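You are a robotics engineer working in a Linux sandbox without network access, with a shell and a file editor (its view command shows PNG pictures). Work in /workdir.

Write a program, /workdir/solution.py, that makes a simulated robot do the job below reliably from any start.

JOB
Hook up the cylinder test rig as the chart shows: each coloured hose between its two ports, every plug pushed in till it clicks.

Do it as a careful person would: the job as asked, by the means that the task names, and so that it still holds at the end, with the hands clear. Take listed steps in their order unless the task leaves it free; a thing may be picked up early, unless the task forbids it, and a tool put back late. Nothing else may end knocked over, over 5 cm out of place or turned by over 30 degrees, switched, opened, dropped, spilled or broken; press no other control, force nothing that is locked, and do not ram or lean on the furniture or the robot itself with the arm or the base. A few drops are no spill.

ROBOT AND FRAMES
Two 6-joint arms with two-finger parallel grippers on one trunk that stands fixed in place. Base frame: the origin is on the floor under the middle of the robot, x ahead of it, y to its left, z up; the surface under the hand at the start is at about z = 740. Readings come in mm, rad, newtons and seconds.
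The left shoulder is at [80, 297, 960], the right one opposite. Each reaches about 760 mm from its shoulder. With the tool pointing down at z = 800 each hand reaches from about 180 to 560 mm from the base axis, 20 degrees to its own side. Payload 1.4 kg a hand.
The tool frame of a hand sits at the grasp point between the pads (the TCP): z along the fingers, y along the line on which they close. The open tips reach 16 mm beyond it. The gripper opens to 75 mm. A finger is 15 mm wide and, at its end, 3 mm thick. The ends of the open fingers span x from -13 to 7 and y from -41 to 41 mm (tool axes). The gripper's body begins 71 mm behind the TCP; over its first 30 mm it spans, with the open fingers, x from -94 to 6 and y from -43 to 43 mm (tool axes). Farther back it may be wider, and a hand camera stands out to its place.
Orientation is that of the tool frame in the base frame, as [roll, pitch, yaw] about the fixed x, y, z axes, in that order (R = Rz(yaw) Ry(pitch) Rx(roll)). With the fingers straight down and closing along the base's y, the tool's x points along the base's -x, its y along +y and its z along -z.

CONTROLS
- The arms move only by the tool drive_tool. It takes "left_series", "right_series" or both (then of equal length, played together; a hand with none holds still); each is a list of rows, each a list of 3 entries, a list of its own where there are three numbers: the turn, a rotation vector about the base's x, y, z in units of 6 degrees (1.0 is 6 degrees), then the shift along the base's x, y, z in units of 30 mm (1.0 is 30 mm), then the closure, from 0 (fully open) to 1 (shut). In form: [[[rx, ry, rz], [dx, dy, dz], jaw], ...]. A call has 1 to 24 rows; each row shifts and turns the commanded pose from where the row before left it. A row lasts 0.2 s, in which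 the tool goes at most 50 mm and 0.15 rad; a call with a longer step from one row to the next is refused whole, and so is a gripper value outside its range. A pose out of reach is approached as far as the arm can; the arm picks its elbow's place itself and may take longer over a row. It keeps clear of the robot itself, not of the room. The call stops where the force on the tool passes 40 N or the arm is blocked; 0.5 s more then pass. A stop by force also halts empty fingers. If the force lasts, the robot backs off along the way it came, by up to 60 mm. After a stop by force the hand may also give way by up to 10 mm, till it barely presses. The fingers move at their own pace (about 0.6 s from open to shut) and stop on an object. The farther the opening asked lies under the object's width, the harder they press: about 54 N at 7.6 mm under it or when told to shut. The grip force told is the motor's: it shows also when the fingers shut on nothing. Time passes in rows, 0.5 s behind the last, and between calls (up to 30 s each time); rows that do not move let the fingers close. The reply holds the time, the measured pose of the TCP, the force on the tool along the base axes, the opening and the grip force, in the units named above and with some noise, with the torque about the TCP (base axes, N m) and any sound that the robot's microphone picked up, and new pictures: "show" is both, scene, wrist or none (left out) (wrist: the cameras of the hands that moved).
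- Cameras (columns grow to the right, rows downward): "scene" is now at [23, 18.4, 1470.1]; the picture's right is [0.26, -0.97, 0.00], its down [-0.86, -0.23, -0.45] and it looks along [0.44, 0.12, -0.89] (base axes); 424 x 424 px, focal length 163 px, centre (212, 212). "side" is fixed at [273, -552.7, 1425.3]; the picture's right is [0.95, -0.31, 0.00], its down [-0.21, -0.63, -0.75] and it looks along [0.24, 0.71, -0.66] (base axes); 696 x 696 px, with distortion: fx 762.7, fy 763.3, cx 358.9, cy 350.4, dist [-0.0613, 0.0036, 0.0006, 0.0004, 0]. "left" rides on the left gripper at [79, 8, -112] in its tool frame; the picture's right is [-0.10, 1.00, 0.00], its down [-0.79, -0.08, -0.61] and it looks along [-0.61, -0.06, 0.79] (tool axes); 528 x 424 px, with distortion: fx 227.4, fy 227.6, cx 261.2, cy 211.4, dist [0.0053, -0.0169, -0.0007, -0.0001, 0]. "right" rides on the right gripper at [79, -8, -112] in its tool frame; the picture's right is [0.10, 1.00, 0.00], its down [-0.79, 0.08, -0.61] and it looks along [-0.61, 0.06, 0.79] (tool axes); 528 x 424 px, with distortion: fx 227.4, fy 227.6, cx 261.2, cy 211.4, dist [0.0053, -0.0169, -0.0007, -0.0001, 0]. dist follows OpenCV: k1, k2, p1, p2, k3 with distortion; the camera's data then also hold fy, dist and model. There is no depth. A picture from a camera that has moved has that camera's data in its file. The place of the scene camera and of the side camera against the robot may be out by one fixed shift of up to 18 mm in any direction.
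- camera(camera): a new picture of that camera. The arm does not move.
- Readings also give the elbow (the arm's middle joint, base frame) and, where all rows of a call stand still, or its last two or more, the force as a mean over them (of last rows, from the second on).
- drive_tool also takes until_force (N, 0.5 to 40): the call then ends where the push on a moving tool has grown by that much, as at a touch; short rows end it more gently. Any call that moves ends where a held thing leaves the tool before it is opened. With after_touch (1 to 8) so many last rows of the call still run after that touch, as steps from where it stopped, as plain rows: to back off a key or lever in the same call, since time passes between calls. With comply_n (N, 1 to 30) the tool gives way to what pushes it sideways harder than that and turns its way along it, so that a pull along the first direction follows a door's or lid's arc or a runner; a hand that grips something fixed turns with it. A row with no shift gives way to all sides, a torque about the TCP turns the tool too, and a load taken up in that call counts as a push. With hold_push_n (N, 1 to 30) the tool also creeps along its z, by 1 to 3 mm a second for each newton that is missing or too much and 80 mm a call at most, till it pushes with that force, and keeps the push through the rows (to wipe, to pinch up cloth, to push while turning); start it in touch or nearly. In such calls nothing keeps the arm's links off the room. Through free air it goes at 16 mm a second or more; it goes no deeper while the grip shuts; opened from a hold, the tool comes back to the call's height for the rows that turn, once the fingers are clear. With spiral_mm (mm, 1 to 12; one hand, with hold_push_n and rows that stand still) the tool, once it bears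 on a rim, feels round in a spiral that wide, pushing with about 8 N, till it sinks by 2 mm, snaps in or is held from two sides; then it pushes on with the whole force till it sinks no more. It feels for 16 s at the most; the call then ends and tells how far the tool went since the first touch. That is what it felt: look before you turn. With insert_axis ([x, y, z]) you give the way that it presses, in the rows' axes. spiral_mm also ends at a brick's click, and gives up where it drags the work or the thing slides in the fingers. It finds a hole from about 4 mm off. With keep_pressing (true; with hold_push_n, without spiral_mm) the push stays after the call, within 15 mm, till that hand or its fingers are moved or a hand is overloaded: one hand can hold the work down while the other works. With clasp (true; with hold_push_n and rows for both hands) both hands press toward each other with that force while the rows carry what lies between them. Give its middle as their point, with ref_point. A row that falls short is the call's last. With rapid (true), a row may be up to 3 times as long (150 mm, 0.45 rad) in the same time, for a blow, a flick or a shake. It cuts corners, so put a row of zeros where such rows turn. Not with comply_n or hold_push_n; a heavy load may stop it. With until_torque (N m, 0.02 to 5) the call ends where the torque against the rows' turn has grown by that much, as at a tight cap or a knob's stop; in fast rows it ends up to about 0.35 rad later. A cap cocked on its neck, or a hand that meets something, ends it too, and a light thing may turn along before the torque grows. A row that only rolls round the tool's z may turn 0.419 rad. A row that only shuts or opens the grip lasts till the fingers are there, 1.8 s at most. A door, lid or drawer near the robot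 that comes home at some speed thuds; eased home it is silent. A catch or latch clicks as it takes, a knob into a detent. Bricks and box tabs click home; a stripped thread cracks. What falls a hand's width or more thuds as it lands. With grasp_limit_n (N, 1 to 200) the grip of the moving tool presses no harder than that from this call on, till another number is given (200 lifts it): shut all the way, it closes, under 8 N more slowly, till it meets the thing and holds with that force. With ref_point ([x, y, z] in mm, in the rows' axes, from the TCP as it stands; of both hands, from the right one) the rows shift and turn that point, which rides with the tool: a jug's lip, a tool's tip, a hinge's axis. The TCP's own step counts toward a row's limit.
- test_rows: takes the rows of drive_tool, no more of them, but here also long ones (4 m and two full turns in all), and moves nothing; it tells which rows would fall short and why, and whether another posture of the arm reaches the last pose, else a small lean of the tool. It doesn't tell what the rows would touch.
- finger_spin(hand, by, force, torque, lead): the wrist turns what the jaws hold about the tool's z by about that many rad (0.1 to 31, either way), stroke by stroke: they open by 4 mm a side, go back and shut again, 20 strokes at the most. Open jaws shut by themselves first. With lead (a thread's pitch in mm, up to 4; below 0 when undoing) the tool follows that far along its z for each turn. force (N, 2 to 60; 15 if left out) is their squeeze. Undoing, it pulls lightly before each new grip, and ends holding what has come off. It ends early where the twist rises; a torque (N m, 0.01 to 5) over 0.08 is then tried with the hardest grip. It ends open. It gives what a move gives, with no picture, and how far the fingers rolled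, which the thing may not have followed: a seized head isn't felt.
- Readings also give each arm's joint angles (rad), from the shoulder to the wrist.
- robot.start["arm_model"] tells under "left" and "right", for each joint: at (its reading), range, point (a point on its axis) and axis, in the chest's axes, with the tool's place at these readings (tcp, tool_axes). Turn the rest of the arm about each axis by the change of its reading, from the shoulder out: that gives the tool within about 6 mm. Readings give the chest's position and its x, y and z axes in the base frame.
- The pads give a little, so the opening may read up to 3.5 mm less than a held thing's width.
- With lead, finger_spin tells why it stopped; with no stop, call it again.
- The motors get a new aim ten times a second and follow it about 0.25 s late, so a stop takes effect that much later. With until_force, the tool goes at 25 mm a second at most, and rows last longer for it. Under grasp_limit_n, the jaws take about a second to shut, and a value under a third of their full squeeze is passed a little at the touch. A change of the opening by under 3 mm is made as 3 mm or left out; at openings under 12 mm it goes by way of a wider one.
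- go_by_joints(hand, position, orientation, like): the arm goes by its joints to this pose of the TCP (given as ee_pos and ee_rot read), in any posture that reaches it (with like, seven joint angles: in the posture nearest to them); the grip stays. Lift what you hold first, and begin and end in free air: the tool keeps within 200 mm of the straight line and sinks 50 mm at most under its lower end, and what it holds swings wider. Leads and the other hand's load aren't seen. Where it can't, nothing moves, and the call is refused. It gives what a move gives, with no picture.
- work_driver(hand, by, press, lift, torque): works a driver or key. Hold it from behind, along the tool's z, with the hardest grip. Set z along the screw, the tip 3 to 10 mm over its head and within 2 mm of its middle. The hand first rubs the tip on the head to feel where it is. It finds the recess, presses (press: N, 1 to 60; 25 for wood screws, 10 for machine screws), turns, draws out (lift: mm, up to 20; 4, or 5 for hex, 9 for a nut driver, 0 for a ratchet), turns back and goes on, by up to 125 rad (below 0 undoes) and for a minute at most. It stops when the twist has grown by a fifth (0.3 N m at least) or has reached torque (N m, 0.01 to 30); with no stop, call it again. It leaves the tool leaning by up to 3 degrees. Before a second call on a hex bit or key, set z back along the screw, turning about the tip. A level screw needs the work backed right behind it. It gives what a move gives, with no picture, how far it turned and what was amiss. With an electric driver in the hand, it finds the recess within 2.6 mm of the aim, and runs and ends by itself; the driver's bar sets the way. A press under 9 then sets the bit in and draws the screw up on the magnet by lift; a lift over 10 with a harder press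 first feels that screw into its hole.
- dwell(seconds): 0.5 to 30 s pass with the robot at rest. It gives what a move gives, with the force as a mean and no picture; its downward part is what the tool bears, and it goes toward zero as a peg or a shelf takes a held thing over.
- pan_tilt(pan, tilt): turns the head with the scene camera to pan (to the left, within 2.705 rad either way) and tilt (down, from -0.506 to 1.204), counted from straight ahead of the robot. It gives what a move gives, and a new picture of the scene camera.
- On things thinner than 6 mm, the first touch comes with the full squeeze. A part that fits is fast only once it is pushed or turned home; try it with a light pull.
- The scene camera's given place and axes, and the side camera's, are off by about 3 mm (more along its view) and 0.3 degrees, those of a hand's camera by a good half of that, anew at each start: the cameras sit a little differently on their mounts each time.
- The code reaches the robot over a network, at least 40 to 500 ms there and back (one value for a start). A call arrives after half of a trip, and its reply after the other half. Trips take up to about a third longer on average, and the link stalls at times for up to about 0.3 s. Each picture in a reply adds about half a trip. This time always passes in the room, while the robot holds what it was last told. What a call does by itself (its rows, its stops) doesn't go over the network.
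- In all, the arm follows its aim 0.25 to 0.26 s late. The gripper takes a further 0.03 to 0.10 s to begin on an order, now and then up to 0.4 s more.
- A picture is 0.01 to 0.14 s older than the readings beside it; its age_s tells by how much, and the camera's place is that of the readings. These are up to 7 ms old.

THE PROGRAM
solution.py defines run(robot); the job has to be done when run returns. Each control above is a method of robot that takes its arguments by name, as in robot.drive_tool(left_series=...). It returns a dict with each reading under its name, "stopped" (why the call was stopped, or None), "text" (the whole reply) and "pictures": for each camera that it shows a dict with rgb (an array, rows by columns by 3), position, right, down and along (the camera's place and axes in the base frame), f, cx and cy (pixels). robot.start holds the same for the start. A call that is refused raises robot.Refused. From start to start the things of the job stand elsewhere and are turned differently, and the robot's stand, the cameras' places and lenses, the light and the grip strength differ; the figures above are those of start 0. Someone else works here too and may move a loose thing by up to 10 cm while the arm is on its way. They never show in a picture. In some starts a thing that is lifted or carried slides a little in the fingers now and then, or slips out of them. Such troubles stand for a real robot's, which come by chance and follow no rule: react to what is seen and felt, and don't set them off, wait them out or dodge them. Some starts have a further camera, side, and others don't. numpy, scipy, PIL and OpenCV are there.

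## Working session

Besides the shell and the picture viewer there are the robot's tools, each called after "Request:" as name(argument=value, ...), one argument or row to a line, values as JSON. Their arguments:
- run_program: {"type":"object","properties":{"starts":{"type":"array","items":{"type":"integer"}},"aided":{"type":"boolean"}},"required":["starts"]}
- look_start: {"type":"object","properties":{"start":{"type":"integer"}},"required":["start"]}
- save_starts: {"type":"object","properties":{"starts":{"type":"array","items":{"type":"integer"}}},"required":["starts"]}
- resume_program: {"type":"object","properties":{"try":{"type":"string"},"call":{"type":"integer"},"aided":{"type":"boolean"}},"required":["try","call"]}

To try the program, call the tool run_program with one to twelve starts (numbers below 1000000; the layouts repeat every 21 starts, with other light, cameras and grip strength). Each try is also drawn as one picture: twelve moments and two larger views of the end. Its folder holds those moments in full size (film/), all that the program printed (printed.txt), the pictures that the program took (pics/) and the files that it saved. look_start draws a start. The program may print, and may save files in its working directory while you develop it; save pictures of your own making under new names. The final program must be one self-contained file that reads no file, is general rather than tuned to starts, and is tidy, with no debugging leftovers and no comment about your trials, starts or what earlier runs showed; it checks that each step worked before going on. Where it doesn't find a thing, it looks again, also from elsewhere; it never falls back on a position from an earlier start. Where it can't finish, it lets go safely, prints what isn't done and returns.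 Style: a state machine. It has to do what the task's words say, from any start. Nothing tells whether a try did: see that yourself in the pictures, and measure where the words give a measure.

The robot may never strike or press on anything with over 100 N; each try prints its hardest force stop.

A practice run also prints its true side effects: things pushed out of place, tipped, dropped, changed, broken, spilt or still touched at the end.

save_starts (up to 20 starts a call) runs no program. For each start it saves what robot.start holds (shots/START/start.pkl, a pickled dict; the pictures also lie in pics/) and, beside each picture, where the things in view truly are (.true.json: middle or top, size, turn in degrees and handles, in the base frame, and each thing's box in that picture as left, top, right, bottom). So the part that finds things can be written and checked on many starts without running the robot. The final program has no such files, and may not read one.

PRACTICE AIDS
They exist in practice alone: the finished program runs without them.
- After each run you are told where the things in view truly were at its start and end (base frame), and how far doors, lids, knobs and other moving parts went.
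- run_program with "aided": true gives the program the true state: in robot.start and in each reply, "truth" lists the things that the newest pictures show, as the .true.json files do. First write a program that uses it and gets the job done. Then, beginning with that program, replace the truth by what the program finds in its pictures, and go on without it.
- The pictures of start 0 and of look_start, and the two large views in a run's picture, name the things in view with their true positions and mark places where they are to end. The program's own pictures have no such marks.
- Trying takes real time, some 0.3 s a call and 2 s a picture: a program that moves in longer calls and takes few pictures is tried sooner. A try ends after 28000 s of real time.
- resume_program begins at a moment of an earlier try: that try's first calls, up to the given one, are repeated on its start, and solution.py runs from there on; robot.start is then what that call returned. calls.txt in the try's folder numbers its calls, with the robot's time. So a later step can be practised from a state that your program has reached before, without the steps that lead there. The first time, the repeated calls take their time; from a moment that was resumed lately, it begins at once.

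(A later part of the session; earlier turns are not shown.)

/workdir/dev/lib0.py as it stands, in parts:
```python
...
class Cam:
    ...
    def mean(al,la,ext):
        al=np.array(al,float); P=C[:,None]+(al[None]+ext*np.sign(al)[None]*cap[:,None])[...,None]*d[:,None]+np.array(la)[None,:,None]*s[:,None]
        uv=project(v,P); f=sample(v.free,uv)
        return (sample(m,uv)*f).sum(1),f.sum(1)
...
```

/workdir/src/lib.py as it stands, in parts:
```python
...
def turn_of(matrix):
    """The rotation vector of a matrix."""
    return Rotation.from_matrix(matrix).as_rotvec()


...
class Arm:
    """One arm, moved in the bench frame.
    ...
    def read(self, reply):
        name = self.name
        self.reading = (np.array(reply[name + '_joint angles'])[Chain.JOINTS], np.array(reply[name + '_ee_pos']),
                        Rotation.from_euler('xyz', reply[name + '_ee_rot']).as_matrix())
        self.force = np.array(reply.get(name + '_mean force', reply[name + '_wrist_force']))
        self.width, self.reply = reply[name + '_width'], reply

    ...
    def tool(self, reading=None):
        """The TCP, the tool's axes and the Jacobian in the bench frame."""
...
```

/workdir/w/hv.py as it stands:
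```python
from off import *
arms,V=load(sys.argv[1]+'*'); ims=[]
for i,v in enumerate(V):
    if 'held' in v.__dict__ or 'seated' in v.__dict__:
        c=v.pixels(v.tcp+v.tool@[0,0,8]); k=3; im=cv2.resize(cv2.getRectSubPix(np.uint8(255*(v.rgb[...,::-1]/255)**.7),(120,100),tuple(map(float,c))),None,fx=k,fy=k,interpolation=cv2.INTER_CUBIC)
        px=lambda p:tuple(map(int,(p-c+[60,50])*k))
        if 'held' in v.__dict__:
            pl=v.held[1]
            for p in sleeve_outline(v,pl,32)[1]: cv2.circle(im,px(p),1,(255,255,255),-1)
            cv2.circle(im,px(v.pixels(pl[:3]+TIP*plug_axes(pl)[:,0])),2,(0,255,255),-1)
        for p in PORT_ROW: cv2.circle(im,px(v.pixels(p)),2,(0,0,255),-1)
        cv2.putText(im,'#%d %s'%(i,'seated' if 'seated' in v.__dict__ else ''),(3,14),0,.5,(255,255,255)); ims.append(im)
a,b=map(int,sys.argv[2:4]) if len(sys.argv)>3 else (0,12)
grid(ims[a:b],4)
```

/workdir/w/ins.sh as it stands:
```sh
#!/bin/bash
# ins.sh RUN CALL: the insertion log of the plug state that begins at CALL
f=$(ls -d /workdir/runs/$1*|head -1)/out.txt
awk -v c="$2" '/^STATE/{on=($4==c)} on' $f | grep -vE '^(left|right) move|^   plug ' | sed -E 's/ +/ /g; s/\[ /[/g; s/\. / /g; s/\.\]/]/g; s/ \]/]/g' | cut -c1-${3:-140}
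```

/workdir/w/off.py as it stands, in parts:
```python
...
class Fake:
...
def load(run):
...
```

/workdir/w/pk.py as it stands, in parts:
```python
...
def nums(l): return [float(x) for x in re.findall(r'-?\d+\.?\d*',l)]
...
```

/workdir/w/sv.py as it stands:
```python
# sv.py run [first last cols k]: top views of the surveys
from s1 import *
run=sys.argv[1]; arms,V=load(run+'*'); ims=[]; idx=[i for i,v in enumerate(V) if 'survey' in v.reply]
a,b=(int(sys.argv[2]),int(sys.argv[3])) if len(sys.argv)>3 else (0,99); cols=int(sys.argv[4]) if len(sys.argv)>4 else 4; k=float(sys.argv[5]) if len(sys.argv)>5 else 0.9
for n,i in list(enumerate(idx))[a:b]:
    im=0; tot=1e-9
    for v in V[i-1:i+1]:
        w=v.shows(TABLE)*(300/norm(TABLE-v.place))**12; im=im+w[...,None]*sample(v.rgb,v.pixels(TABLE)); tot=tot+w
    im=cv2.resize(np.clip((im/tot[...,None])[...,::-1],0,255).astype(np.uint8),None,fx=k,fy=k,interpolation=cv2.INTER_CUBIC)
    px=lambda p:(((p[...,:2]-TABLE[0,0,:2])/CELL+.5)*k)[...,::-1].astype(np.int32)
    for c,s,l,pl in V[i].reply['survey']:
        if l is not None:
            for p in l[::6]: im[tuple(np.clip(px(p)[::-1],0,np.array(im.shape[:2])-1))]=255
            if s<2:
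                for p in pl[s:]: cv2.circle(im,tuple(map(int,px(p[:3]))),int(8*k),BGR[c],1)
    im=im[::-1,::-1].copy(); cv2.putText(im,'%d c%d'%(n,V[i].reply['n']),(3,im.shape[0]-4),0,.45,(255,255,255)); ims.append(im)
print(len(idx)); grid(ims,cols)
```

Request:
run_program(
  starts=[9,4,7,0],
)

```text
start 9: the program ran to its end; ended at 433 s after 211 calls; force stops 0; side effects: none; picture: runs/023_start9/film.png
truly, at the start (base frame, mm): red air hose middle [374.0, 38.0, 744.0]; red hose plug middle [359.0, 193.0, 747.0], turned 6.0 degrees; red hose plug middle [389.0, -117.0, 747.0], turned 7.0 degrees; yellow air hose middle [468.0, 58.0, 746.0]; yellow hose plug middle [476.0, 214.0, 747.0], turned 177.0 degrees; yellow hose plug middle [449.0, -96.0, 748.0], turned 8.0 degrees; green air hose middle [302.0, 15.0, 744.0]; green hose plug middle [285.0, 170.0, 747.0], turned -176.0 degrees; green hose plug middle [318.0, -140.0, 747.0], turned 6.0 degrees; blue air hose middle [462.0, -53.0, 744.0]; blue hose plug middle [410.0, 162.0, 747.0], turned 13.0 degrees; blue hose plug middle [510.0, -269.0, 747.0], turned -162.0 degrees; teal mailer right inner wall middle [383.0, 406.0, 741.0], turned to 0.0 degrees (shut 90.0, open 0.0); teal mailer right wall top middle [383.0, 435.0, 741.0], turned to 0.0 degrees (shut 90.0, open 0.0); teal mailer right front ear middle [301.0, 470.0, 741.0], turned to -0.0 degrees (shut 90.0, open 0.0); teal mailer right outer wall middle [383.0, 465.0, 741.0], turned to -0.0 degrees (shut 90.0, open 0.0)
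truly, at the end (base frame, mm): red air hose middle [426.0, 173.0, 748.0]; red hose plug middle [462.0, 325.0, 748.0], turned 163.0 degrees; red hose plug middle [388.0, 22.0, 748.0], turned -12.0 degrees; yellow air hose middle [379.0, 76.0, 759.0]; yellow hose plug middle [519.0, 125.0, 782.0], turned 97.0 degrees; yellow hose plug middle [257.0, -18.0, 748.0], turned -45.0 degrees; green air hose middle [435.0, -85.0, 773.0]; green hose plug middle [519.0, -51.0, 782.0], turned 94.0 degrees; green hose plug middle [519.0, -131.0, 782.0], turned 85.0 degrees; blue air hose middle [462.0, -53.0, 744.0]; blue hose plug middle [410.0, 162.0, 748.0], turned -164.0 degrees; blue hose plug middle [510.0, -269.0, 748.0], turned 6.0 degrees; flanged inner race middle [398.0, -450.0, 758.0], turned -90.0 degrees; brass cage middle [498.0, -455.0, 749.0], turned -80.0 degrees; steel tyre middle [453.0, -370.0, 752.0], turned -90.0 degrees; roller block middle [423.0, -700.0, 746.0], turned -90.0 degrees
truly, parts that move: teal mailer right inner wall turns from 90 (shut) to 0 (open) degrees: 0 at the start, 0 to 0 on the way, 0 at the end; teal mailer right wall top turns from 90 (shut) to 0 (open) degrees: 0 at the start, 0 to 0 on the way, 0 at the end; teal mailer right front ear turns from 90 (shut) to 0 (open) degrees: -0 at the start, -0 to -0 on the way, -0 at the end; teal mailer right outer wall turns from 90 (shut) to 0 (open) degrees: -0 at the start, -0 to -0 on the way, -0 at the end; teal mailer front wall turns from 90 (shut) to 0 (open) degrees: 0 at the start, 0 to 0 on the way, 0 at the end; teal mailer right back ear turns from 90 (shut) to 0 (open) degrees: 0 at the start, 0 to 0 on the way, 0 at the end

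start 4: the program ran to its end; ended at 617 s after 397 calls; force stops 0; side effects: none; picture: runs/023_start4/film.png
truly, at the start (base frame, mm): red air hose middle [234.0, 77.0, 744.0]; red hose plug middle [270.0, 229.0, 747.0], turned -13.0 degrees; red hose plug middle [199.0, -75.0, 747.0], turned -12.0 degrees; yellow air hose middle [415.0, 101.0, 744.0]; yellow hose plug middle [417.0, 256.0, 747.0], turned -1.0 degrees; yellow hose plug middle [413.0, -56.0, 747.0], turned 179.0 degrees; green air hose middle [266.0, -59.0, 744.0]; green hose plug middle [256.0, 97.0, 747.0], turned -179.0 degrees; green hose plug middle [276.0, -214.0, 747.0], turned 4.0 degrees; blue air hose middle [347.0, 66.0, 744.0]; blue hose plug middle [377.0, 285.0, 747.0], turned -8.0 degrees; blue hose plug middle [318.0, -153.0, 747.0], turned -8.0 degrees; teal mailer right inner wall middle [283.0, 456.0, 741.0], turned to 0.0 degrees (shut 90.0, open 0.0); teal mailer right wall top middle [283.0, 485.0, 741.0], turned to 0.0 degrees (shut 90.0, open 0.0); steel tyre middle [353.0, -320.0, 752.0], turned -90.0 degrees; teal mailer right outer wall middle [283.0, 515.0, 741.0], turned to -0.0 degrees (shut 90.0, open 0.0)
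truly, at the end (base frame, mm): red air hose middle [289.0, 235.0, 744.0]; red hose plug middle [302.0, 79.0, 748.0], turned 5.0 degrees; yellow air hose middle [341.0, 82.0, 759.0]; yellow hose plug middle [419.0, 175.0, 782.0], turned -93.0 degrees; yellow hose plug middle [348.0, -67.0, 748.0], turned -168.0 degrees; green air hose middle [335.0, -35.0, 773.0]; green hose plug middle [419.0, -1.0, 782.0], turned 91.0 degrees; green hose plug middle [419.0, -81.0, 782.0], turned -86.0 degrees; blue air hose middle [324.0, -35.0, 744.0]; blue hose plug middle [276.0, 181.0, 748.0], turned 9.0 degrees; blue hose plug middle [367.0, -252.0, 748.0], turned -169.0 degrees; flanged inner race middle [298.0, -400.0, 758.0], turned -90.0 degrees; roller block middle [323.0, -650.0, 746.0], turned -90.0 degrees; brass cage middle [398.0, -405.0, 749.0], turned -80.0 degrees; steel tyre middle [353.0, -320.0, 752.0], turned -90.0 degrees; green steel type middle [349.0, -803.0, 770.0], turned -90.0 degrees
truly, parts that move: teal mailer right inner wall turns from 90 (shut) to 0 (open) degrees: 0 at the start, 0 to 0 on the way, 0 at the end; teal mailer right wall top turns from 90 (shut) to 0 (open) degrees: 0 at the start, 0 to 0 on the way, 0 at the end; teal mailer right outer wall turns from 90 (shut) to 0 (open) degrees: -0 at the start, -0 to -0 on the way, -0 at the end; teal mailer right back ear turns from 90 (shut) to 0 (open) degrees: 0 at the start, 0 to 0 on the way, 0 at the end

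start 7: the program ran to its end; ended at 373 s after 217 calls; force stops 0; side effects: none; picture: runs/023_start7/film.png
truly, at the start (base frame, mm): red air hose middle [472.0, 46.0, 744.0]; red hose plug middle [473.0, 202.0, 747.0], turned 0.0 degrees; red hose plug middle [472.0, -110.0, 747.0], turned 1.0 degrees; yellow air hose middle [383.0, -64.0, 744.0]; yellow hose plug middle [427.0, 85.0, 747.0], turned -17.0 degrees; yellow hose plug middle [339.0, -214.0, 747.0], turned 163.0 degrees; green air hose middle [257.0, 12.0, 744.0]; green hose plug middle [283.0, 166.0, 747.0], turned 168.0 degrees; green hose plug middle [231.0, -142.0, 747.0], turned -9.0 degrees; blue air hose middle [338.0, -61.0, 744.0]; blue hose plug middle [375.0, 157.0, 747.0], turned -10.0 degrees; blue hose plug middle [300.0, -279.0, 747.0], turned -10.0 degrees; teal mailer right inner wall middle [333.0, 406.0, 741.0], turned to 0.0 degrees (shut 90.0, open 0.0); steel tyre middle [403.0, -370.0, 752.0], turned -90.0 degrees; teal mailer right wall top middle [333.0, 435.0, 741.0], turned to 0.0 degrees (shut 90.0, open 0.0); teal mailer right outer wall middle [333.0, 465.0, 741.0], turned to -0.0 degrees (shut 90.0, open 0.0)
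truly, at the end (base frame, mm): red air hose middle [472.0, 46.0, 744.0]; red hose plug middle [473.0, 202.0, 747.0], turned 0.0 degrees; red hose plug middle [472.0, -110.0, 747.0], turned 1.0 degrees; yellow air hose middle [369.0, 44.0, 760.0]; yellow hose plug middle [469.0, 125.0, 782.0], turned -94.0 degrees; yellow hose plug middle [347.0, -101.0, 748.0], turned -179.0 degrees; green air hose middle [385.0, -85.0, 773.0]; green hose plug middle [469.0, -51.0, 782.0], turned 92.0 degrees; green hose plug middle [469.0, -131.0, 782.0], turned 88.0 degrees; blue air hose middle [337.0, -61.0, 744.0]; blue hose plug middle [375.0, 157.0, 748.0], turned -12.0 degrees; blue hose plug middle [300.0, -279.0, 748.0], turned -20.0 degrees; flanged inner race middle [348.0, -450.0, 758.0], turned -90.0 degrees; brass cage middle [448.0, -455.0, 749.0], turned -80.0 degrees; steel tyre middle [403.0, -370.0, 752.0], turned -90.0 degrees; roller block middle [373.0, -700.0, 746.0], turned -90.0 degrees
truly, parts that move: teal mailer right inner wall turns from 90 (shut) to 0 (open) degrees: 0 at the start, 0 to 0 on the way, 0 at the end; teal mailer right wall top turns from 90 (shut) to 0 (open) degrees: 0 at the start, 0 to 0 on the way, 0 at the end; teal mailer right outer wall turns from 90 (shut) to 0 (open) degrees: -0 at the start, -0 to -0 on the way, -0 at the end; teal mailer right front ear turns from 90 (shut) to 0 (open) degrees: -0 at the start, -0 to -0 on the way, -0 at the end; teal mailer front wall turns from 90 (shut) to 0 (open) degrees: 0 at the start, 0 to 0 on the way, 0 at the end

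start 0: the program ran to its end; ended at 546 s after 299 calls; force stops 0; side effects: none; picture: runs/023_start0/film.png
truly, at the start (base frame, mm): red air hose middle [399.0, 262.0, 748.0]; red hose plug middle [338.0, 406.0, 747.0], turned -158.0 degrees; red hose plug middle [454.0, 116.0, 748.0], turned 22.0 degrees; yellow air hose middle [423.0, 89.0, 744.0]; yellow hose plug middle [349.0, 226.0, 747.0], turned -146.0 degrees; yellow hose plug middle [475.0, -57.0, 747.0], turned 15.0 degrees; green air hose middle [248.0, 41.0, 744.0]; green hose plug middle [235.0, 197.0, 747.0], turned -178.0 degrees; green hose plug middle [260.0, -114.0, 747.0], turned 5.0 degrees; blue air hose middle [378.0, 49.0, 746.0]; blue hose plug middle [462.0, 247.0, 748.0], turned -33.0 degrees; blue hose plug middle [368.0, -168.0, 748.0], turned -171.0 degrees; teal mailer right inner wall middle [333.0, 506.0, 741.0], turned to 0.0 degrees (shut 90.0, open 0.0); steel tyre middle [403.0, -270.0, 752.0], turned -90.0 degrees; teal mailer right wall top middle [333.0, 535.0, 741.0], turned to 0.0 degrees (shut 90.0, open 0.0); teal mailer right outer wall middle [333.0, 565.0, 741.0], turned to -0.0 degrees (shut 90.0, open 0.0)
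truly, at the end (base frame, mm): red air hose middle [411.0, 261.0, 745.0]; red hose plug middle [413.0, 417.0, 749.0], turned 129.0 degrees; red hose plug middle [410.0, 105.0, 749.0], turned 48.0 degrees; yellow air hose middle [326.0, 181.0, 764.0]; yellow hose plug middle [469.0, 225.0, 781.0], turned -89.0 degrees; yellow hose plug middle [210.0, 85.0, 748.0], turned 136.0 degrees; green air hose middle [384.0, 14.0, 774.0]; green hose plug middle [469.0, 49.0, 782.0], turned 90.0 degrees; green hose plug middle [469.0, -31.0, 782.0], turned 89.0 degrees; blue air hose middle [380.0, 43.0, 744.0]; blue hose plug middle [384.0, 261.0, 748.0], turned -21.0 degrees; blue hose plug middle [427.0, -171.0, 748.0], turned 23.0 degrees; roller block middle [373.0, -600.0, 746.0], turned -90.0 degrees; flanged inner race middle [348.0, -350.0, 758.0], turned -90.0 degrees; brass cage middle [448.0, -355.0, 749.0], turned -80.0 degrees; green steel type middle [399.0, -753.0, 770.0], turned -90.0 degrees
truly, parts that move: teal mailer right inner wall turns from 90 (shut) to 0 (open) degrees: 0 at the start, 0 to 0 on the way, 0 at the end; teal mailer right wall top turns from 90 (shut) to 0 (open) degrees: 0 at the start, 0 to 0 on the way, 0 at the end; teal mailer right outer wall turns from 90 (shut) to 0 (open) degrees: -0 at the start, -0 to -0 on the way, -0 at the end; teal mailer right front ear turns from 90 (shut) to 0 (open) degrees: -0 at the start, -0 to -0 on the way, -0 at the end; teal mailer right back ear turns from 90 (shut) to 0 (open) degrees: 0 at the start, 0 to 0 on the way, 0 at the end
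```

```bash
cd /workdir/w; cat > sw.py <<'E'
import sys,re,glob
from pk import nums
for d in sorted(glob.glob('/workdir/runs/%s*'%sys.argv[1])):
    S=[]
    def flush():
        global S
        if S:
            print('    pitch:',' '.join('%d(%.1f):%d'%(s[2],s[5],s[10]) for s in S[:9]))
            print('    yaw:  ',' '.join('%d(%.1f):%d'%(s[1],s[4],s[11]) for s in S[8:]))
        S=[]
    for l in open(d+'/out.txt'):
        if l.startswith('TAKE'): t=nums(l)
        if l.startswith('   try'): tr=l.split()[1:]
        if l.startswith('   sweep'):
            n=nums(l.replace('x100','')); S.append(n)
            if 'SNAP' in l: print('SNAP in sweep',n[:3])
        if l.startswith('   rise'):
            flush(); n=nums(l.replace('x100',''))
            if 'SNAP' in l: print('    SNAP',n[:3],'F',n[6:9],'before',last[:3],last[6:9])
            last=n
        if l.startswith('   true'):
            flush(); print(d[-6:],tr,'r%d a%d p%d'%(t[5],t[7],t[4]),re.sub(r' +',' ',l[7:-1]))
E
python3 sw.py 023
```

```text
start0 ['1', '0', '0'] r0 a0 p33  F [-16.4 -1.8 1.6] true-read [-4.6 1.7 -2.1 0.6 -0.1 -0. ] true tip [ 7.4 0. -0.3] ang [-1.9 33.7 -0.5]
    pitch: 0(0.6):4 3(3.1):27 6(6.1):58 3(4.2):7 0(1.1):-6 -3(-1.9):-7 -6(-4.7):-19 -3(-3.1):9 0(-0.0):17
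    yaw:   0(-0.1):-3 3(2.3):-19 6(4.6):-31 3(3.9):25 0(0.6):21 -3(-1.8):35 -6(-4.0):58 -3(-3.8):-7 0(-0.9):-19
    SNAP [16.0, 3.0, 0.0] F [-15.8, -2.2, -8.4] before [16.0, 0.0, 3.0] [-14.9, 1.2, 5.2]
start0 ['1', '0', '0'] r0 a0 p33  F [-16.8 -2.7 -7.3] true-read [-5.7 0.8 0.5 0.7 -0.3 -0. ] true tip [13.4 -0.4 4.9] ang [ 0.3 34.8 -0. ]
start0 ['B', '0', '0'] r7 a0 p33  F [-9.6 2.5 -0.7] true-read [-4.3 2.3 -2.1 0.5 -0.5 -0. ] true tip [ 9.1 0.6 -1. ] ang [-1.9 32.8 1.9]
    pitch: 0(0.3):-9 3(2.9):26 6(5.9):44 3(3.7):-3 0(0.8):-13 -3(-2.2):-12 -6(-5.2):-26 -3(-3.3):15 0(-0.2):13
    yaw:   0(-0.0):-7 3(2.0):-29 6(5.0):-37 3(4.1):17 0(0.9):19 -3(-1.8):40 -6(-4.0):53 -3(-3.4):-13 0(-0.7):-22
    SNAP [19.0, 0.0, -3.0] F [-17.7, -4.4, -6.8] before [19.0, 3.0, 0.0] [-19.1, -5.6, -5.8]
start0 ['B', '0', '0'] r7 a0 p33  F [-17.6 -4.1 -6.6] true-read [-7.2 1.8 1.8 0.6 0. -0.3] true tip [14.8 0.6 5.2] ang [-1. 31.2 1.3]
start0 ['OUT', '0', '0'] r0 a0 p33  F [-7.9 0.1 -2.6] true-read [-2.4 -1.9 -1.9 -0.2 0.3 -0.1] true tip [ 5.8 -1.4 -0.8] ang [ 0.4 33.4 0.4]
    pitch: 0(0.5):9 3(3.2):15 6(6.4):15 3(4.0):-6 0(0.7):-11 -3(-2.3):-6 -6(-4.6):-13 -3(-2.9):9 0(0.0):18
    yaw:   0(0.1):2 3(1.6):-19 6(4.2):-32 3(3.5):6 0(1.2):18 -3(-1.7):25 -6(-4.3):28 -3(-3.8):0 0(-1.4):-11
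    SNAP [25.0, -3.0, 0.0] F [-11.9, -2.8, -0.1] before [25.0, 0.0, -3.0] [-20.1, -0.8, -6.2]
start0 ['OUT', '0', '0'] r0 a0 p33  F [-12. -2.8 -0.5] true-read [-4.9 -3. -3.5 -0.4 -0.3 -0.2] true tip [15.7 -1.4 0.5] ang [-1.5 33.7 0.1]
start4 ['1', '0', '0'] r0 a15 p33  F [-6.5 0.7 -3.5] true-read [-3.3 1.7 -2. 0.5 0.2 0. ] true tip [ 8.8 0.7 -1. ] ang [-2.8 33.5 1.1]
    pitch: 0(0.6):-4 3(3.1):22 6(6.0):26 3(3.8):-1 0(0.6):-10 -3(-2.1):-13 -6(-5.0):-25 -3(-2.8):0 0(0.1):17
    yaw:   0(-0.3):-5 3(2.1):-13 6(4.7):-23 3(3.5):13 0(0.6):13 -3(-1.9):30 -6(-3.9):49 -3(-3.5):-3 0(-0.9):-18
    SNAP [19.0, 3.0, 0.0] F [-14.8, -1.3, -6.5] before [19.0, 0.0, 3.0] [-14.0, 0.2, 3.9]
start4 ['1', '0', '0'] r0 a15 p33  F [-12.5 -1.3 -8.6] true-read [-4.3 1.3 0.3 1. -0. 0.3] true tip [16.4 0.6 2.9] ang [ 0.2 34. 1.1]
start4 ['B', '0', '0'] r14 a0 p33  F [-12.2 -2.3 -0.3] true-read [-3.5 2.2 -1.5 0.5 -0.2 0.1] true tip [10.1 1.1 -1.4] ang [-2.9 33.4 1.3]
    pitch: 0(0.4):-8 3(2.5):25 6(5.5):44 3(3.5):-4 0(0.6):-12 -3(-2.4):-14 -6(-5.5):-32 -3(-3.5):17 0(-0.4):17
    yaw:   0(-0.5):-6 3(1.9):-21 6(4.5):-29 3(3.8):18 0(0.4):20 -3(-2.2):32 -6(-3.9):60 -3(-3.6):-1 0(-0.9):-20
    SNAP [19.0, 0.0, -3.0] F [-15.3, -3.2, -8.2] before [19.0, 3.0, 0.0] [-20.1, -2.6, 0.7]
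start4 ['B', '0', '0'] r14 a0 p33  F [-15.3 -2.6 -6.7] true-read [-3.2 2. 2. -0. 0.4 0.1] true tip [20. 0.4 4.5] ang [-2.4 32.2 0.8]
start4 ['OUT', '0', '0'] r-21 a0 p33  F [-14.1 1.6 -0.5] true-read [-4. -1.4 -1.8 -0.5 -0.5 0. ] true tip [ 5.2 -1.5 -1.4] ang [ 0.8 31.8 -0.2]
    pitch: 0(0.5):-1 3(2.9):25 6(5.8):40 3(3.7):0 0(1.1):-11 -3(-1.7):-14 -6(-5.0):-18 -3(-3.1):10 0(-0.3):26
    yaw:   0(0.2):3 3(1.5):-31 6(3.7):-47 3(3.3):5 0(1.1):18 -3(-1.4):22 -6(-3.9):39 -3(-3.3):-2 0(-0.5):-14
    SNAP [16.0, -3.0, 0.0] F [-14.0, -4.6, 0.1] before [16.0, 0.0, -3.0] [-22.0, -1.1, -6.5]
start4 ['OUT', '0', '0'] r-21 a0 p33  F [-14.3 -4.5 0.8] true-read [-5.9 -2.8 -2.9 -0.6 -0.7 -0.1] true tip [12.3 -0.8 0. ] ang [-1. 32.1 0.5]
start7 ['1', '0', '0'] r0 a0 p33  F [-20.7 -1.5 5.6] true-read [-4.3 2.4 -1.6 0.5 -0.1 0.2] true tip [ 7.9 0.9 -0. ] ang [-2. 33.2 -0.4]
SNAP in sweep [12.0, 0.0, 0.0]
    pitch: 0(1.0):2 3(3.6):32 6(6.2):71 3(4.8):0 0(2.4):-9
    yaw:   
start7 ['1', '0', '0'] r0 a0 p33  F [-18.1 -0.9 -6.6] true-read [-6.1 3.1 1. 0.6 -0. 0.3] true tip [11.9 1.2 5.2] ang [-1.6 34.7 -0.7]
start7 ['B', '0', '-2'] r7 a0 p33  F [-8.3 2.7 1.8] true-read [-3.9 2.4 -1.9 0.5 -0.5 0.1] true tip [10.4 -1.2 -1. ] ang [-1.2 33.6 0.2]
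    pitch: 0(0.5):-8 3(3.0):27 6(6.0):45 3(3.9):-4 0(1.0):-15 -3(-2.0):-12 -6(-5.4):-25 -3(-3.2):17 0(-0.3):20
    yaw:   0(-0.4):-3 3(1.6):-28 6(4.1):-35 3(3.4):13 0(0.2):21 -3(-2.5):32 -6(-4.7):49 -3(-4.0):-5 0(-1.2):-14
    SNAP [19.0, 0.0, -3.0] F [-15.5, -3.1, -10.0] before [19.0, 3.0, 0.0] [-21.8, -2.8, 1.8]
start7 ['B', '0', '-2'] r7 a0 p33  F [-13.6 -3. -11.1] true-read [-3.4 2. 1.1 -0.2 0.1 0.1] true tip [20.5 -1.6 5.6] ang [-1.5 32.3 0.1]
start7 ['OUT', '0', '0'] r-7 a-8 p33  F [-8.1 -0.6 0.3] true-read [-2.7 -1.1 -1.5 -0.5 -0.5 0.1] true tip [ 8.9 -0.7 0. ] ang [ 1.9 33. -0.4]
    pitch: 0(0.4):-8 3(3.1):27 6(5.7):45 3(3.9):-4 0(0.9):-10 -3(-2.1):-12 -6(-5.3):-29 -3(-3.1):10 0(-0.3):12
    yaw:   0(0.1):4 3(1.9):-20 6(4.4):-45 3(3.8):12 0(1.0):17 -3(-2.0):15 -6(-4.6):29 -3(-3.4):-7 0(-0.6):-17
    SNAP [16.0, 0.0, -3.0] F [-16.7, -0.4, -6.8] before [16.0, 3.0, 0.0] [-18.2, 2.6, -4.1]
start7 ['OUT', '0', '0'] r-7 a-8 p33  F [-16.8 0.1 -7.2] true-read [-4.7 -1.8 -2.5 -0.7 -0.7 0.1] true tip [14.8 -0.4 -0.1] ang [ 2.1 30.1 0. ]
start9 ['1', '0', '0'] r-14 a15 p33  F [-15.8 -0.5 -0.7] true-read [-3.8 1. -2.4 0.4 -0.4 -0.1] true tip [ 6.7 0.1 -1.7] ang [-1.4 33.3 -0.2]
    pitch: 0(0.8):-7 3(3.0):30 6(6.2):53 3(3.9):2 0(1.2):-12 -3(-1.9):-14 -6(-4.7):-19 -3(-3.0):12 0(0.2):28
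    yaw:   0(-0.2):-6 3(1.4):-25 6(3.9):-42 3(3.5):9 0(0.9):19 -3(-1.9):27 -6(-4.2):43 -3(-3.7):-14 0(-1.1):-21
    SNAP [19.0, 0.0, -3.0] F [-21.0, -3.2, -6.0] before [19.0, 3.0, 0.0] [-25.7, -2.4, -3.2]
start9 ['1', '0', '0'] r-14 a15 p33  F [-21.1 -3.9 -5.4] true-read [-5.1 1.5 1.4 -0.3 -0.1 0.3] true tip [15. 1.2 6.1] ang [-1.4 32.3 -0. ]
start9 ['B', '0', '0'] r0 a0 p33  F [-19.8 -1.4 3.6] true-read [-4.9 2. -2.2 0.7 -0.6 -0.1] true tip [ 8.3 0.3 -0.9] ang [-1.6 32.9 0.8]
SNAP in sweep [12.0, 3.0, 0.0]
    pitch: 0(0.7):4 3(3.0):32 6(6.2):64 3(4.1):-9 0(1.7):-8 -3(-1.9):-15 -6(-4.8):-44 -3(-2.9):17 0(-0.2):19
    yaw:   0(-0.4):-7 3(1.4):-24
start9 ['B', '0', '0'] r0 a0 p33  F [-11.4 3. 0.4] true-read [-6.8 1.3 1. 0.4 0. -0.1] true tip [12. 0.3 5. ] ang [ 0.3 34.1 1. ]
start9 ['OUT', '0', '0'] r0 a0 p33  F [-13.7 1. -2.7] true-read [-3.7 -1. -2.5 -0.4 -0.3 0.1] true tip [ 8.2 -0.6 -0.3] ang [ 1.3 34.2 -0.4]
    pitch: 0(0.7):-6 3(3.2):19 6(5.8):40 3(3.7):-1 0(1.2):-4 -3(-2.0):-9 -6(-5.1):-27 -3(-2.9):13 0(0.2):14
    yaw:   0(-0.2):4 3(1.7):-22 6(4.6):-46 3(4.0):14 0(1.0):14 -3(-2.1):13 -6(-4.7):29 -3(-3.8):-14 0(-0.7):-20
    SNAP [16.0, 0.0, -3.0] F [-17.6, -0.8, -5.3] before [16.0, 3.0, 0.0] [-18.2, 2.9, -3.4]
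start9 ['OUT', '0', '0'] r0 a0 p33  F [-17.7 -0.5 -4.5] true-read [-5. -2.1 -3.2 -0.6 -0.4 0.1] true tip [14.1 -0.3 -0.3] ang [ 1.6 31.7 0.1]
```

```bash
cd /workdir/w; cat > flex.py <<'E'
from off import *
A=[];B=[];T=[];DQ=[]
for D in sorted(glob.glob('/workdir/runs/023*')):
  log=pickle.load(open(D+'/log.pkl','rb')); rb=Fake(log[0]); arms={h:Arm(rb,h) for h in ('left','right')}
  for r in log[1:]:
    if 'cmd' not in r: continue
    a=arms[r['cmd'][0]]; a.read(r); tcp,ax,J=a.tool(); tq=np.array(r[a.name+'_ft_torque'])*1000
    if a.force[0]<-7 and not r['stopped']:
        tau=J.T@np.r_[a.force,tq]; T.append(tau); DQ.append(a.reading[0]-r['cmd'][1])
    if 'view' in r:
        v=r['view']
        if a.force[0]<-6 and tcp[2]<70 and tcp[0]>-45:
            tau=J.T@np.r_[a.force,tq]; w=np.array([1,1,1,150,150,150])
            A.append(J*tau*w[:,None]); B.append(np.r_[v['tcp']-tcp,turn_of(v['tool']@ax.T)]*w)
        else: a.fit=v['fit']
T=np.array(T);DQ=np.array(DQ); np.set_printoptions(precision=3)
for j in range(6):
    k=np.polyfit(T[:,j],DQ[:,j],1); print(j,'K1 %.0f'%(1/k[0]/1000),'off %.4f'%k[1],'res %.4f'%np.std(DQ[:,j]-np.polyval(k,T[:,j])),'tau',T[:,j].mean()/1000,T[:,j].std()/1000)
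A=np.vstack(A);B=np.concatenate(B); c=np.linalg.lstsq(A,B,rcond=None)[0]; print('K2',1/c/1000,len(B)//6,(B-A@c).reshape(-1,6).std(0),B.reshape(-1,6).std(0))
E
python3 flex.py
```

```text
0 K1 401 off -0.0000 res 0.0033 tau 2.6230540251982686 1.319050745620488
1 K1 -63035 off 0.0107 res 0.0067 tau 1.900463441334605 2.1869389001961785
2 K1 297 off -0.0063 res 0.0085 tau 4.382624312704 2.425663978618631
3 K1 38 off 0.1006 res 0.0480 tau 2.6402501869585797 1.1944035539854572
4 K1 17 off -0.0173 res 0.0168 tau -0.983890045614954 0.4392376947527219
5 K1 12 off -0.0012 res 0.0074 tau -0.025756426643123352 0.14931666713658123
K2 [  447.587  -596.147   487.84  -1510.582   283.62    -65.852] 24 [1.006 1.235 1.463 0.425 0.769 0.689] [1.193 1.863 1.683 0.337 0.785 1.359]
```

```bash
cd /workdir/w; for s in 0 7 4; do echo == $s; grep -E 'CHOOSE|plan |FAILED|^STATE (swing|drag|plug)' ../runs/022_start$s/out.txt | sed -E 's/ +/ /g; s/\[ /[/g; s/\. / /g; s/ cpu.*//; s/array\(//; s/CHOOSE/\n/' | tr -d '\r' | awk 'BEGIN{RS="\n\n"}{gsub("\n"," |"); print}' | cut -c1-150 | head -$([ $s = 0 ] && echo 16 || echo 34); done
```

```text
== 0
 | green 0 slant 44 dist 322 | plan move green [-227.7 -209.3 -85.1] [[-73 , -185 , -56.8])] cost -84 |STATE drag call 24
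 green 0 slant 43 dist 299 | plan plug green [-77.7 -182.4 -57.3] [] cost 0 |STATE plug call 44
 green 1 slant 35 dist 292 | plan plug green [-261.8 38.1 124.7] [] cost 2 |STATE plug call 85
 yellow 0 slant 91 dist 279 | plan move yellow [-58.8 -10.3 116.6] [[-181 , 35 , 75.5])] cost -111 |STATE drag call 127
 yellow 0 slant 60 dist 281 | plan move blue [-149.5 -208.8 -72.8] [[-55., -245., -59.])] cost -80 |STATE drag call 151
 yellow 0 slant 58 dist 286 | plan move red [-165.5 334.9 105.5] [[-73 , 315 , 89.2])] cost -20 |STATE drag call 174
 yellow 0 slant 58 dist 286 | plan plug yellow [-169.6 191.8 85.7] [] cost 0 |STATE plug call 195
 yellow 1 slant 19 dist 299 | plan move yellow [-237.3 95.5 -153.3] [[-194.7, 11.8, -116.2])] cost 5 |STATE swing call 297
 yellow 1 slant 42 dist 276 | plan plug yellow [-227.8 -55.5 -112.9] [] cost 0 |STATE plug call 308
 blue 0 slant 80 dist 420 | plan move blue [-95.6 185.3 84 ] [[-235 , 155 , 102.9])] cost -34 |STATE drag call 344
 blue 0 slant 61 dist 441 | plan plug blue [-60.8 -240.1 -63.2] [] cost 5 |STATE plug call 365
 blue 1 slant 58 dist 394 | plan plug blue [-232 105.7 99.1] [] cost 0 |STATE plug call 407
 red 0 slant 81 dist 255 | plan plug red [-74.3 317.8 87.4] [] cost 0 |STATE plug call 449 |FAILED the red plug does not go into port AIR
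 red 0 slant 7 dist 270 | plan plug red [-56.7 309.1 21 ] [] cost 2 |STATE plug call 574
 red 1 slant 4 dist 303 | plan move red [-159.2 283.3 -175.5] [[-151.6, 217.7, -133.3])] cost 10 |STATE swing call 610
 red 1 slant 39 dist 293 | plan plug red [-251 80.6 -119 ] [] cost 0 |STATE plug call 621 |
== 7
 | green 0 slant 58 dist 348 | plan move green [-256 -135.7 -99.2] [[-73 , -185 , -67.6])] cost -87 |STATE drag call 27
 green 0 slant 55 dist 281 | plan plug green [-76 -183.8 -69.4] [] cost 0 |STATE plug call 46
 green 1 slant 36 dist 290 | plan plug green [-256.9 42.9 122.3] [] cost 2 |STATE plug call 86
 yellow 0 slant 70 dist 359 | plan plug yellow [-62.7 85.5 73.2] [] cost 12 |STATE plug call 125 |FAILED the yellow plug does not go into port OUT
 yellow 0 slant 67 dist 349 | plan plug yellow [-63.4 94.7 64.2] [] cost 2 |STATE plug call 258
 yellow 1 slant 62 dist 254 | plan move yellow [-103.6 37.9 -109.4] [[-140 , 48.5, -126.8])] cost 10 |STATE swing call 296
 yellow 1 slant 61 dist 268 | plan move yellow [-110.3 31.4 -111.4] [[-140 , 48.5, -126.8])] cost 9 |STATE swing call 306
 yellow 1 slant 60 dist 269 | plan move blue [-187.5 -273.9 -99.3] [[-91 , -285 , -86.6])] cost -45 |STATE drag call 317
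 yellow 1 slant 67 dist 261 | plan move yellow [-99.7 29.8 -104.6] [[-140 , 48.5, -126.8])] cost 9 |STATE swing call 338
 yellow 1 slant 64 dist 264 | plan move yellow [-103.9 30.8 -107.5] [[-140 , 48.5, -126.8])] cost 10 |STATE swing call 349
 yellow 1 slant 63 dist 266 | plan move blue [-91.3 -280.5 -72.7] [[-55 , -225 , -66.9])] cost -20 |STATE drag call 359
 yellow 1 slant 62 dist 267 | plan move yellow [-108.6 30.8 -110.2] [[-140 , 48.5, -126.8])] cost 8 |STATE swing call 381
 yellow 1 slant 58 dist 272 | plan move yellow [-114.5 33 -114.4] [[-140 , 48.5, -126.8])] cost 8 |STATE swing call 393
 yellow 1 slant 57 dist 272 | plan move blue [-149 191.6 84.3] [[-109 , 175 , 79.4])] cost 0 |STATE drag call 403
 yellow 1 slant 40 dist 278 | plan plug yellow [-235.5 -49.7 -118.4] [] cost 0 |STATE plug call 425
 blue 0 slant 72 dist 460 | plan move blue [-147 159.9 -72.2] [[-217 , 115 , -60.1])] cost -21 |STATE drag call 462
 blue 0 slant 59 dist 442 | plan plug blue [-42.3 -204.8 -84.2] [] cost 0 |STATE plug call 482 |FAILED the right arm was held up
 blue 0 slant 70 dist 453 | plan plug blue [-35.2 -212.2 -75.7] [] cost -1 |STATE plug call 565
 blue 1 slant 71 dist 365 | plan move blue [-137.6 -6.8 86.4] [[-192.9, -20.4, 100.2])] cost 0 |STATE swing call 606
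 blue 1 slant 71 dist 365 | plan move blue [-137.7 -6.8 86.5] [[-192.9, -20.4, 100.2])] cost 0 |STATE swing call 616
 blue 1 slant 71 dist 365 | plan move blue [-137.7 -6.8 86.5] [[-192.9, -20.4, 100.2])] cost 0 |STATE swing call 626
 blue 1 slant 71 dist 365 | plan move blue [-137.8 -6.8 86.5] [[-192.9, -20.4, 100.2])] cost 0 |STATE swing call 636
 blue 1 slant 71 dist 365 | plan move blue [-137.7 -6.8 86.4] [[-192.9, -20.4, 100.2])] cost 0 |STATE swing call 646
 blue 1 slant 71 dist 365 | plan move blue [-137.7 -6.8 86.4] [[-192.9, -20.4, 100.2])] cost 0 |STATE swing call 656
 blue 1 slant 71 dist 365 | plan move blue [-137.7 -6.8 86.4] [[-192.9, -20.4, 100.2])] cost 0 |STATE swing call 666
 blue 1 slant 71 dist 365 | plan move blue [-137.8 -6.8 86.5] [[-192.9, -20.4, 100.2])] cost 0 |STATE swing call 676
 blue 1 slant 71 dist 365 | plan move blue [-137.7 -6.8 86.4] [[-192.9, -20.4, 100.2])] cost 0 |STATE swing call 686
 blue 1 slant 71 dist 365 | plan move blue [-137.8 -6.8 86.5] [[-192.9, -20.4, 100.2])] cost 0 |STATE swing call 696
 blue 1 slant 71 dist 365 |FAILED no way to take the blue hose
 blue 1 slant 71 dist 365 | plan move blue [-137.6 -6.8 86.4] [[-192.9, -20.4, 100.2])] cost -3 |STATE swing call 710
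 blue 1 slant 71 dist 365 | plan move blue [-137.6 -6.8 86.4] [[-192.9, -20.4, 100.2])] cost -1 |STATE swing call 720
 blue 1 slant 71 dist 365 | plan move blue [-137.6 -6.8 86.4] [[-192.9, -20.4, 100.2])] cost 1 |STATE swing call 730
 blue 1 slant 72 dist 365 | plan move blue [-137.5 -6.8 86.4] [[-192.9, -20.4, 100.2])] cost -2 |STATE swing call 740
 blue 1 slant 71 dist 365 |FAILED no way to take the blue hose
== 4
 | green 0 slant 47 dist 238 | plan move red [-238.3 -117.9 -101.9] [[-127 , 35 , -82.1])] cost -40 |STATE drag call 27
 green 0 slant 47 dist 238 | plan move blue [-111.3 -142.6 76.6] [[-73 , -245 , 83.2])] cost -18 |STATE drag call 46
 green 0 slant 47 dist 238 | plan plug green [-162.8 -259.1 -86.4] [] cost 15 |STATE plug call 69
 green 1 slant 34 dist 279 | plan move green [-188 -94.9 141.2] [[-169.1, -49 , 121.3])] cost 6 |STATE swing call 110
 green 1 slant 41 dist 283 | plan plug green [-235.4 58.2 114.4] [] cost 9 |STATE plug call 121 |FAILED the green plug does not go into port B
 green 1 slant 38 dist 290 | plan plug green [-250.9 49.6 121.4] [] cost 22 |STATE plug call 251 |FAILED the green plug does not go into port B
 green 1 slant 38 dist 290 | plan plug green [-251.3 49.3 121.5] [] cost 19 |STATE plug call 383 |FAILED the green hose is not where it was
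 green 1 slant 38 dist 290 | plan plug green [-251.3 49.2 121.5] [] cost 18 |STATE plug call 390 |FAILED the green hose is not where it was
 green 1 slant 38 dist 290 | plan plug green [-251.4 49.1 121.6] [] cost 36 |STATE plug call 397 |FAILED the green hose is not where it was
 green 1 slant 38 dist 290 | plan plug green [-251.2 49.3 121.5] [] cost 6 |STATE plug call 404 |FAILED the green hose is not where it was
 green 1 slant 38 dist 290 | plan plug green [-251.3 49.3 121.5] [] cost 19 |STATE plug call 411 |FAILED the green hose is not where it was
 green 1 slant 38 dist 290 | plan plug green [-251.2 49.3 121.5] [] cost 20 |STATE plug call 418 |FAILED the green hose is not where it was
 yellow 0 slant 89 dist 228 | plan move blue [-71 133.5 89.8] [[-199 , 115 , 106.7])] cost -47 |STATE drag call 425
 yellow 0 slant 89 dist 228 | plan plug yellow [-23 205.9 85.6] [] cost 30 |STATE plug call 448 |FAILED the yellow plug does not go into port OUT
 yellow 0 slant 71 dist 232 | plan plug yellow [-23.7 204.8 78 ] [] cost 19 |STATE plug call 574
 yellow 1 slant 71 dist 253 | plan plug yellow [-105.6 -111.3 -63.2] [] cost 30 |STATE plug call 613 |FAILED the yellow plug does not go into port P
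 yellow 1 slant 67 dist 261 | plan move yellow [-96.4 42.3 -109.3] [[-127.4, 59.9, -129 ])] cost 6 |STATE swing call 730
 yellow 1 slant 67 dist 261 | plan move yellow [-96.6 42.3 -109.5] [[-127.4, 59.9, -129 ])] cost 7 |STATE swing call 740
 yellow 1 slant 67 dist 261 | plan move blue [-196.3 113.8 107.6] [[-109 , 135 , 95.8])] cost -4 |STATE drag call 751
 yellow 1 slant 69 dist 259 | plan move yellow [-93.9 41.7 -107.3] [[-127.4, 59.9, -129 ])] cost 11 |STATE swing call 770
 yellow 1 slant 17 dist 300 | plan move red [-166.8 343.1 96.3] [[-73 , 295 , 77.8])] cost -8 |STATE drag call 780
 yellow 1 slant 68 dist 260 | plan move blue [-80.6 -299.8 -77.5] [[-55 , -185 , -71.2])] cost -29 |STATE drag call 801
 yellow 1 slant 64 dist 265 | plan move yellow [-104.9 31.1 -108.2] [[-137.5, 46.4, -124.5])] cost 8 |STATE swing call 822
 yellow 1 slant 64 dist 265 | plan move yellow [-105.1 31.1 -108.4] [[-137.5, 46.4, -124.5])] cost 8 |STATE swing call 831
 yellow 1 slant 64 dist 265 | plan move red [-193.3 13.9 -115.2] [[-55 , 15 , -89.6])] cost -13 |STATE drag call 842
 yellow 1 slant 64 dist 265 | plan move yellow [-105.2 31.2 -108.5] [[-137.5, 46.4, -124.5])] cost 8 |STATE swing call 862
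 yellow 1 slant 64 dist 265 |FAILED no way to take the yellow hose
 yellow 1 slant 64 dist 265 | plan move yellow [-105 31.1 -108.3] [[-137.5, 46.4, -124.5])] cost 6 |STATE swing call 877
 yellow 1 slant 64 dist 265 | plan move yellow [-105.2 31.2 -108.5] [[-137.5, 46.4, -124.5])] cost 5 |STATE swing call 888
 yellow 1 slant 64 dist 265 | plan move blue [-180 172.7 -90 ] [[-199 , 195 , -88.6])] cost -3 |STATE drag call 898
 yellow 1 slant 58 dist 272 | plan move yellow [-135.2 -31.8 -100.8] [[-170.5, -17.2, -111.6])] cost 2 |STATE swing call 918
 yellow 1 slant 49 dist 280 | plan plug yellow [-204.3 -84.8 -103.4] [] cost 5 |STATE plug call 928 |FAILED the left arm was held up
 yellow 1 slant 49 dist 281 | plan plug yellow [-206.4 -83.5 -104.1] [] cost 9 |STATE plug call 1051 |FAILED the yellow hose is not where it was
 yellow 1 slant 49 dist 281 | plan plug yellow [-206.6 -83.4 -104.2] [] cost -2 |STATE plug call 1058 |FAILED the yellow hose is not where it was
```

```bash
cd /workdir/w; python3 sv.py 022_start7 4 22 4 0.85; ls ../runs/022_start7/pics | grep side | tr '\n' ' '
```

```text
65
000_side.json 000_side.png 050_side.json 050_side.png 079_side.json 079_side.png 1005_side.json 1005_side.png 1015_side.json 1015_side.png 1026_side.json 1026_side.png 1036_side.json 1036_side.png 1063_side.json 1063_side.png 1088_side.json 1088_side.png 1207_side.json 1207_side.png 1237_side.json 1237_side.png 1258_side.json 1258_side.png 126_side.json 126_side.png 1286_side.json 1286_side.png 171_side.json 171_side.png 316_side.json 316_side.png 344_side.json 344_side.png 355_side.json 355_side.png 376_side.json 376_side.png 389_side.json 389_side.png 401_side.json 401_side.png 422_side.json 422_side.png 435_side.json 435_side.png 447_side.json 447_side.png 468_side.json 468_side.png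 491_side.json 491_side.png 527_side.json 527_side.png 552_side.json 552_side.png 637_side.json 637_side.png 668_side.json 668_side.png 678_side.json 678_side.png 689_side.json 689_side.png 699_side.json 699_side.png 709_side.json 709_side.png 720_side.json 720_side.png 730_side.json 730_side.png 741_side.json 741_side.png 751_side.json 751_side.png 761_side.json 761_side.png 776_side.json 776_side.png 786_side.json 786_side.png 797_side.json 797_side.png 807_side.json 807_side.png 821_side.json 821_side.png 832_side.json 832_side.png 843_side.json 843_side.png 853_side.json 853_side.png 868_side.json 868_side.png 879_side.json 879_side.png 889_side.json 889_side.png 900_side.json 900_side.png 914_side.json 914_side.png 924_side.json 924_side.png 935_side.json 935_side.png 946_side.json 946_side.png 960_side.json 960_side.png 970_side.json 970_side.png 981_side.json 981_side.png 991_side.json 991_side.png 
```

View /workdir/w/v.png

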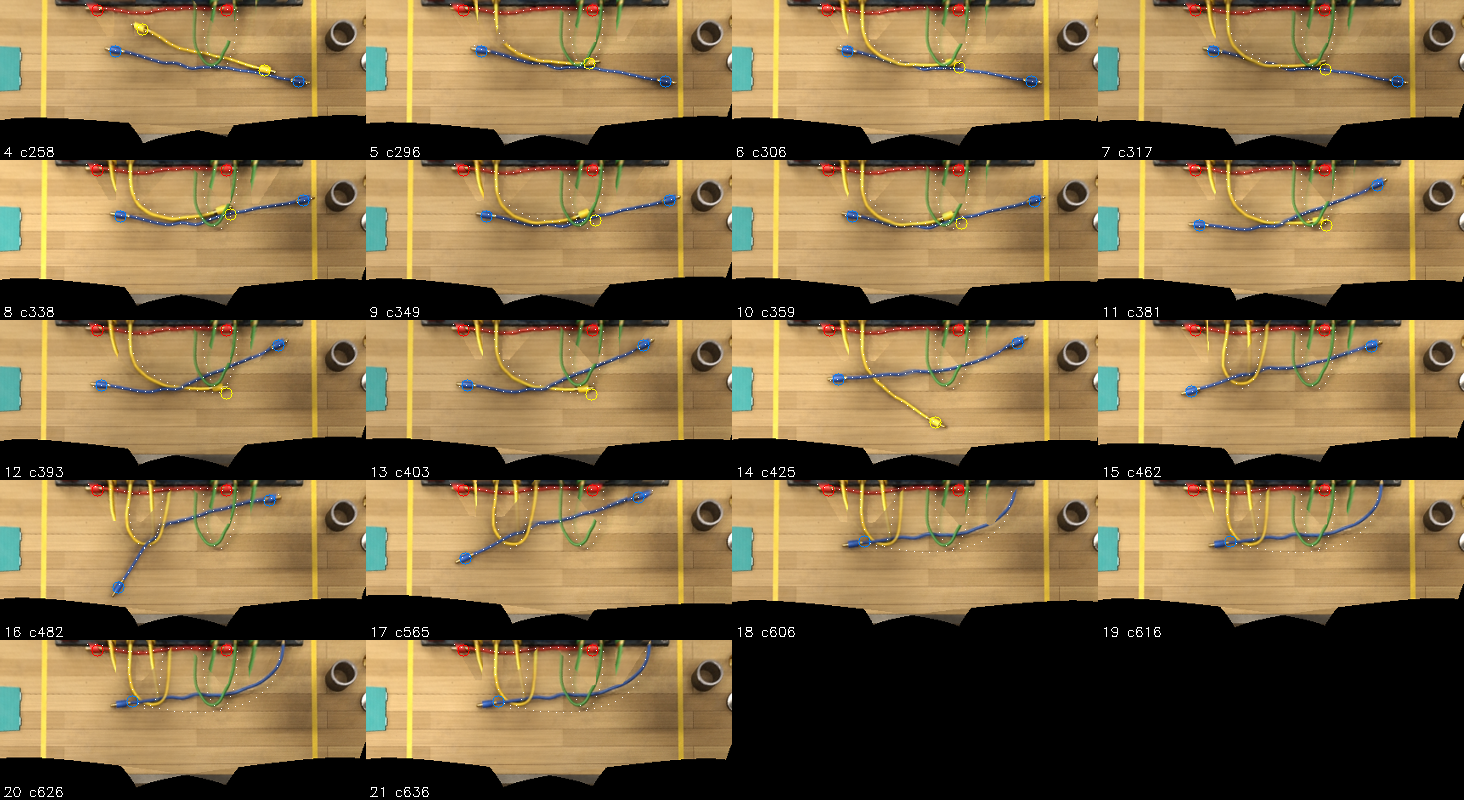

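```bash
cd /workdir/w; ./ins.sh 022_start20 290 | grep -vE 'steer|view' | tail -22; python3 - <<'E'
import pickle
log=pickle.load(open('/workdir/runs/022_start20/log.pkl','rb'))
print([(r['n'],r['heard']) for r in log[1:] if r.get('heard')])
E
python3 hv.py 022_start20 0 8
```

```text
 held [-44.4 -228 41 -0.8 0.4] moved [-0.4 0.1 -0.3 -0.2 -0.2] quality 0.43 drift [1.5 0.4 0.1]
 aim tip [2.6 -0.1 -1.1] [1 0 -0.4]
 press 5 depth 1.5 tip [3.8 -0.3 -1] [-0.5 33.2 -0.1] F [-7.7 0 2.7] rel [0 0]
 press 10 depth 1.4 tip [5.1 -1.1 -1] [-0.6 33.2 -0.1] F [-12.2 0.8 3.9] rel [0 1.4]
 press 15 depth 2.4 tip [6.1 -0.7 -0] [-0.6 33.5 -0] F [-12.4 -0.2 1.4] rel [0.4 3.3]
 press 0 depth 2.7 tip [2.8 -0.5 -2] [-0.4 32.8 0.1] F [-0.6 0.6 -1] rel [0 0]
 try 2 0 2
 held [-40.8 -227.6 44.7 -0.6 0.3] moved [0.1 -0.2 0.1 -0.4 -0.4] quality 0.41 drift [1.2 -0 0.3]
 aim tip [-5.1 0.2 -1.2] [1 0 -0.4]
 press 5 depth 2.4 tip [3.2 -1.1 4.3] [0 34.4 0.1] F [-2.7 0.6 0] rel [-0 0]
 press 10 depth 3.7 tip [6.5 -0.3 0.5] [0.2 33.1 0.1] F [-9.4 0.1 -1.8] rel [0.3 0]
 press 15 depth 5.7 tip [8.8 0.2 0.8] [0.2 33.1 0.3] F [-10.5 -0.2 -5.7] rel [0.3 -0.9]
 press 19 depth 7.3 tip [10.7 0.4 1.1] [0.2 33.2 0.2] F [-11.3 -0.5 -4.7] rel [0.2 -3.7]
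 press 22 depth 10.8 tip [13.9 -0.6 1.4] [0 33.8 0.1] F [-10.4 0.7 -6.8] rel [-0 -6.1]
 press 25 depth 10.5 tip [16 -0.5 1.1] [-0 33.6 0.2] F [-18.4 0.3 1.4] rel [0.3 -9.5]
 press 28 depth 11.0 tip [17 -0.6 1.4] [-0 33.6 0.2] F [-20 -0.7 1.9] rel [0.4 -8.7]
 press 30 depth 11.1 tip [17.7 -0.9 2] [-0 33.8 0.2] F [-22.1 0.8 -0.3] rel [0.1 -7.8]
 press 0 depth 12.7 tip [12.2 -0.1 -0.5] [0.1 32.4 0.4] F [1.7 1.4 -5.2] rel [0 -0]
 try 2 2 0
 SHORT stopped in row 4 (right hand): the force on the tool passed its limit at 40 N (the readings are from after the stop); the commanded p
 SHORT stopped in row 4 (right hand): the force on the tool passed its limit at 50 N (the readings are from after the stop); the commanded p
FAILED the right arm was held up
[(76, 'snap'), (113, 'snap'), (195, 'snap')]
```

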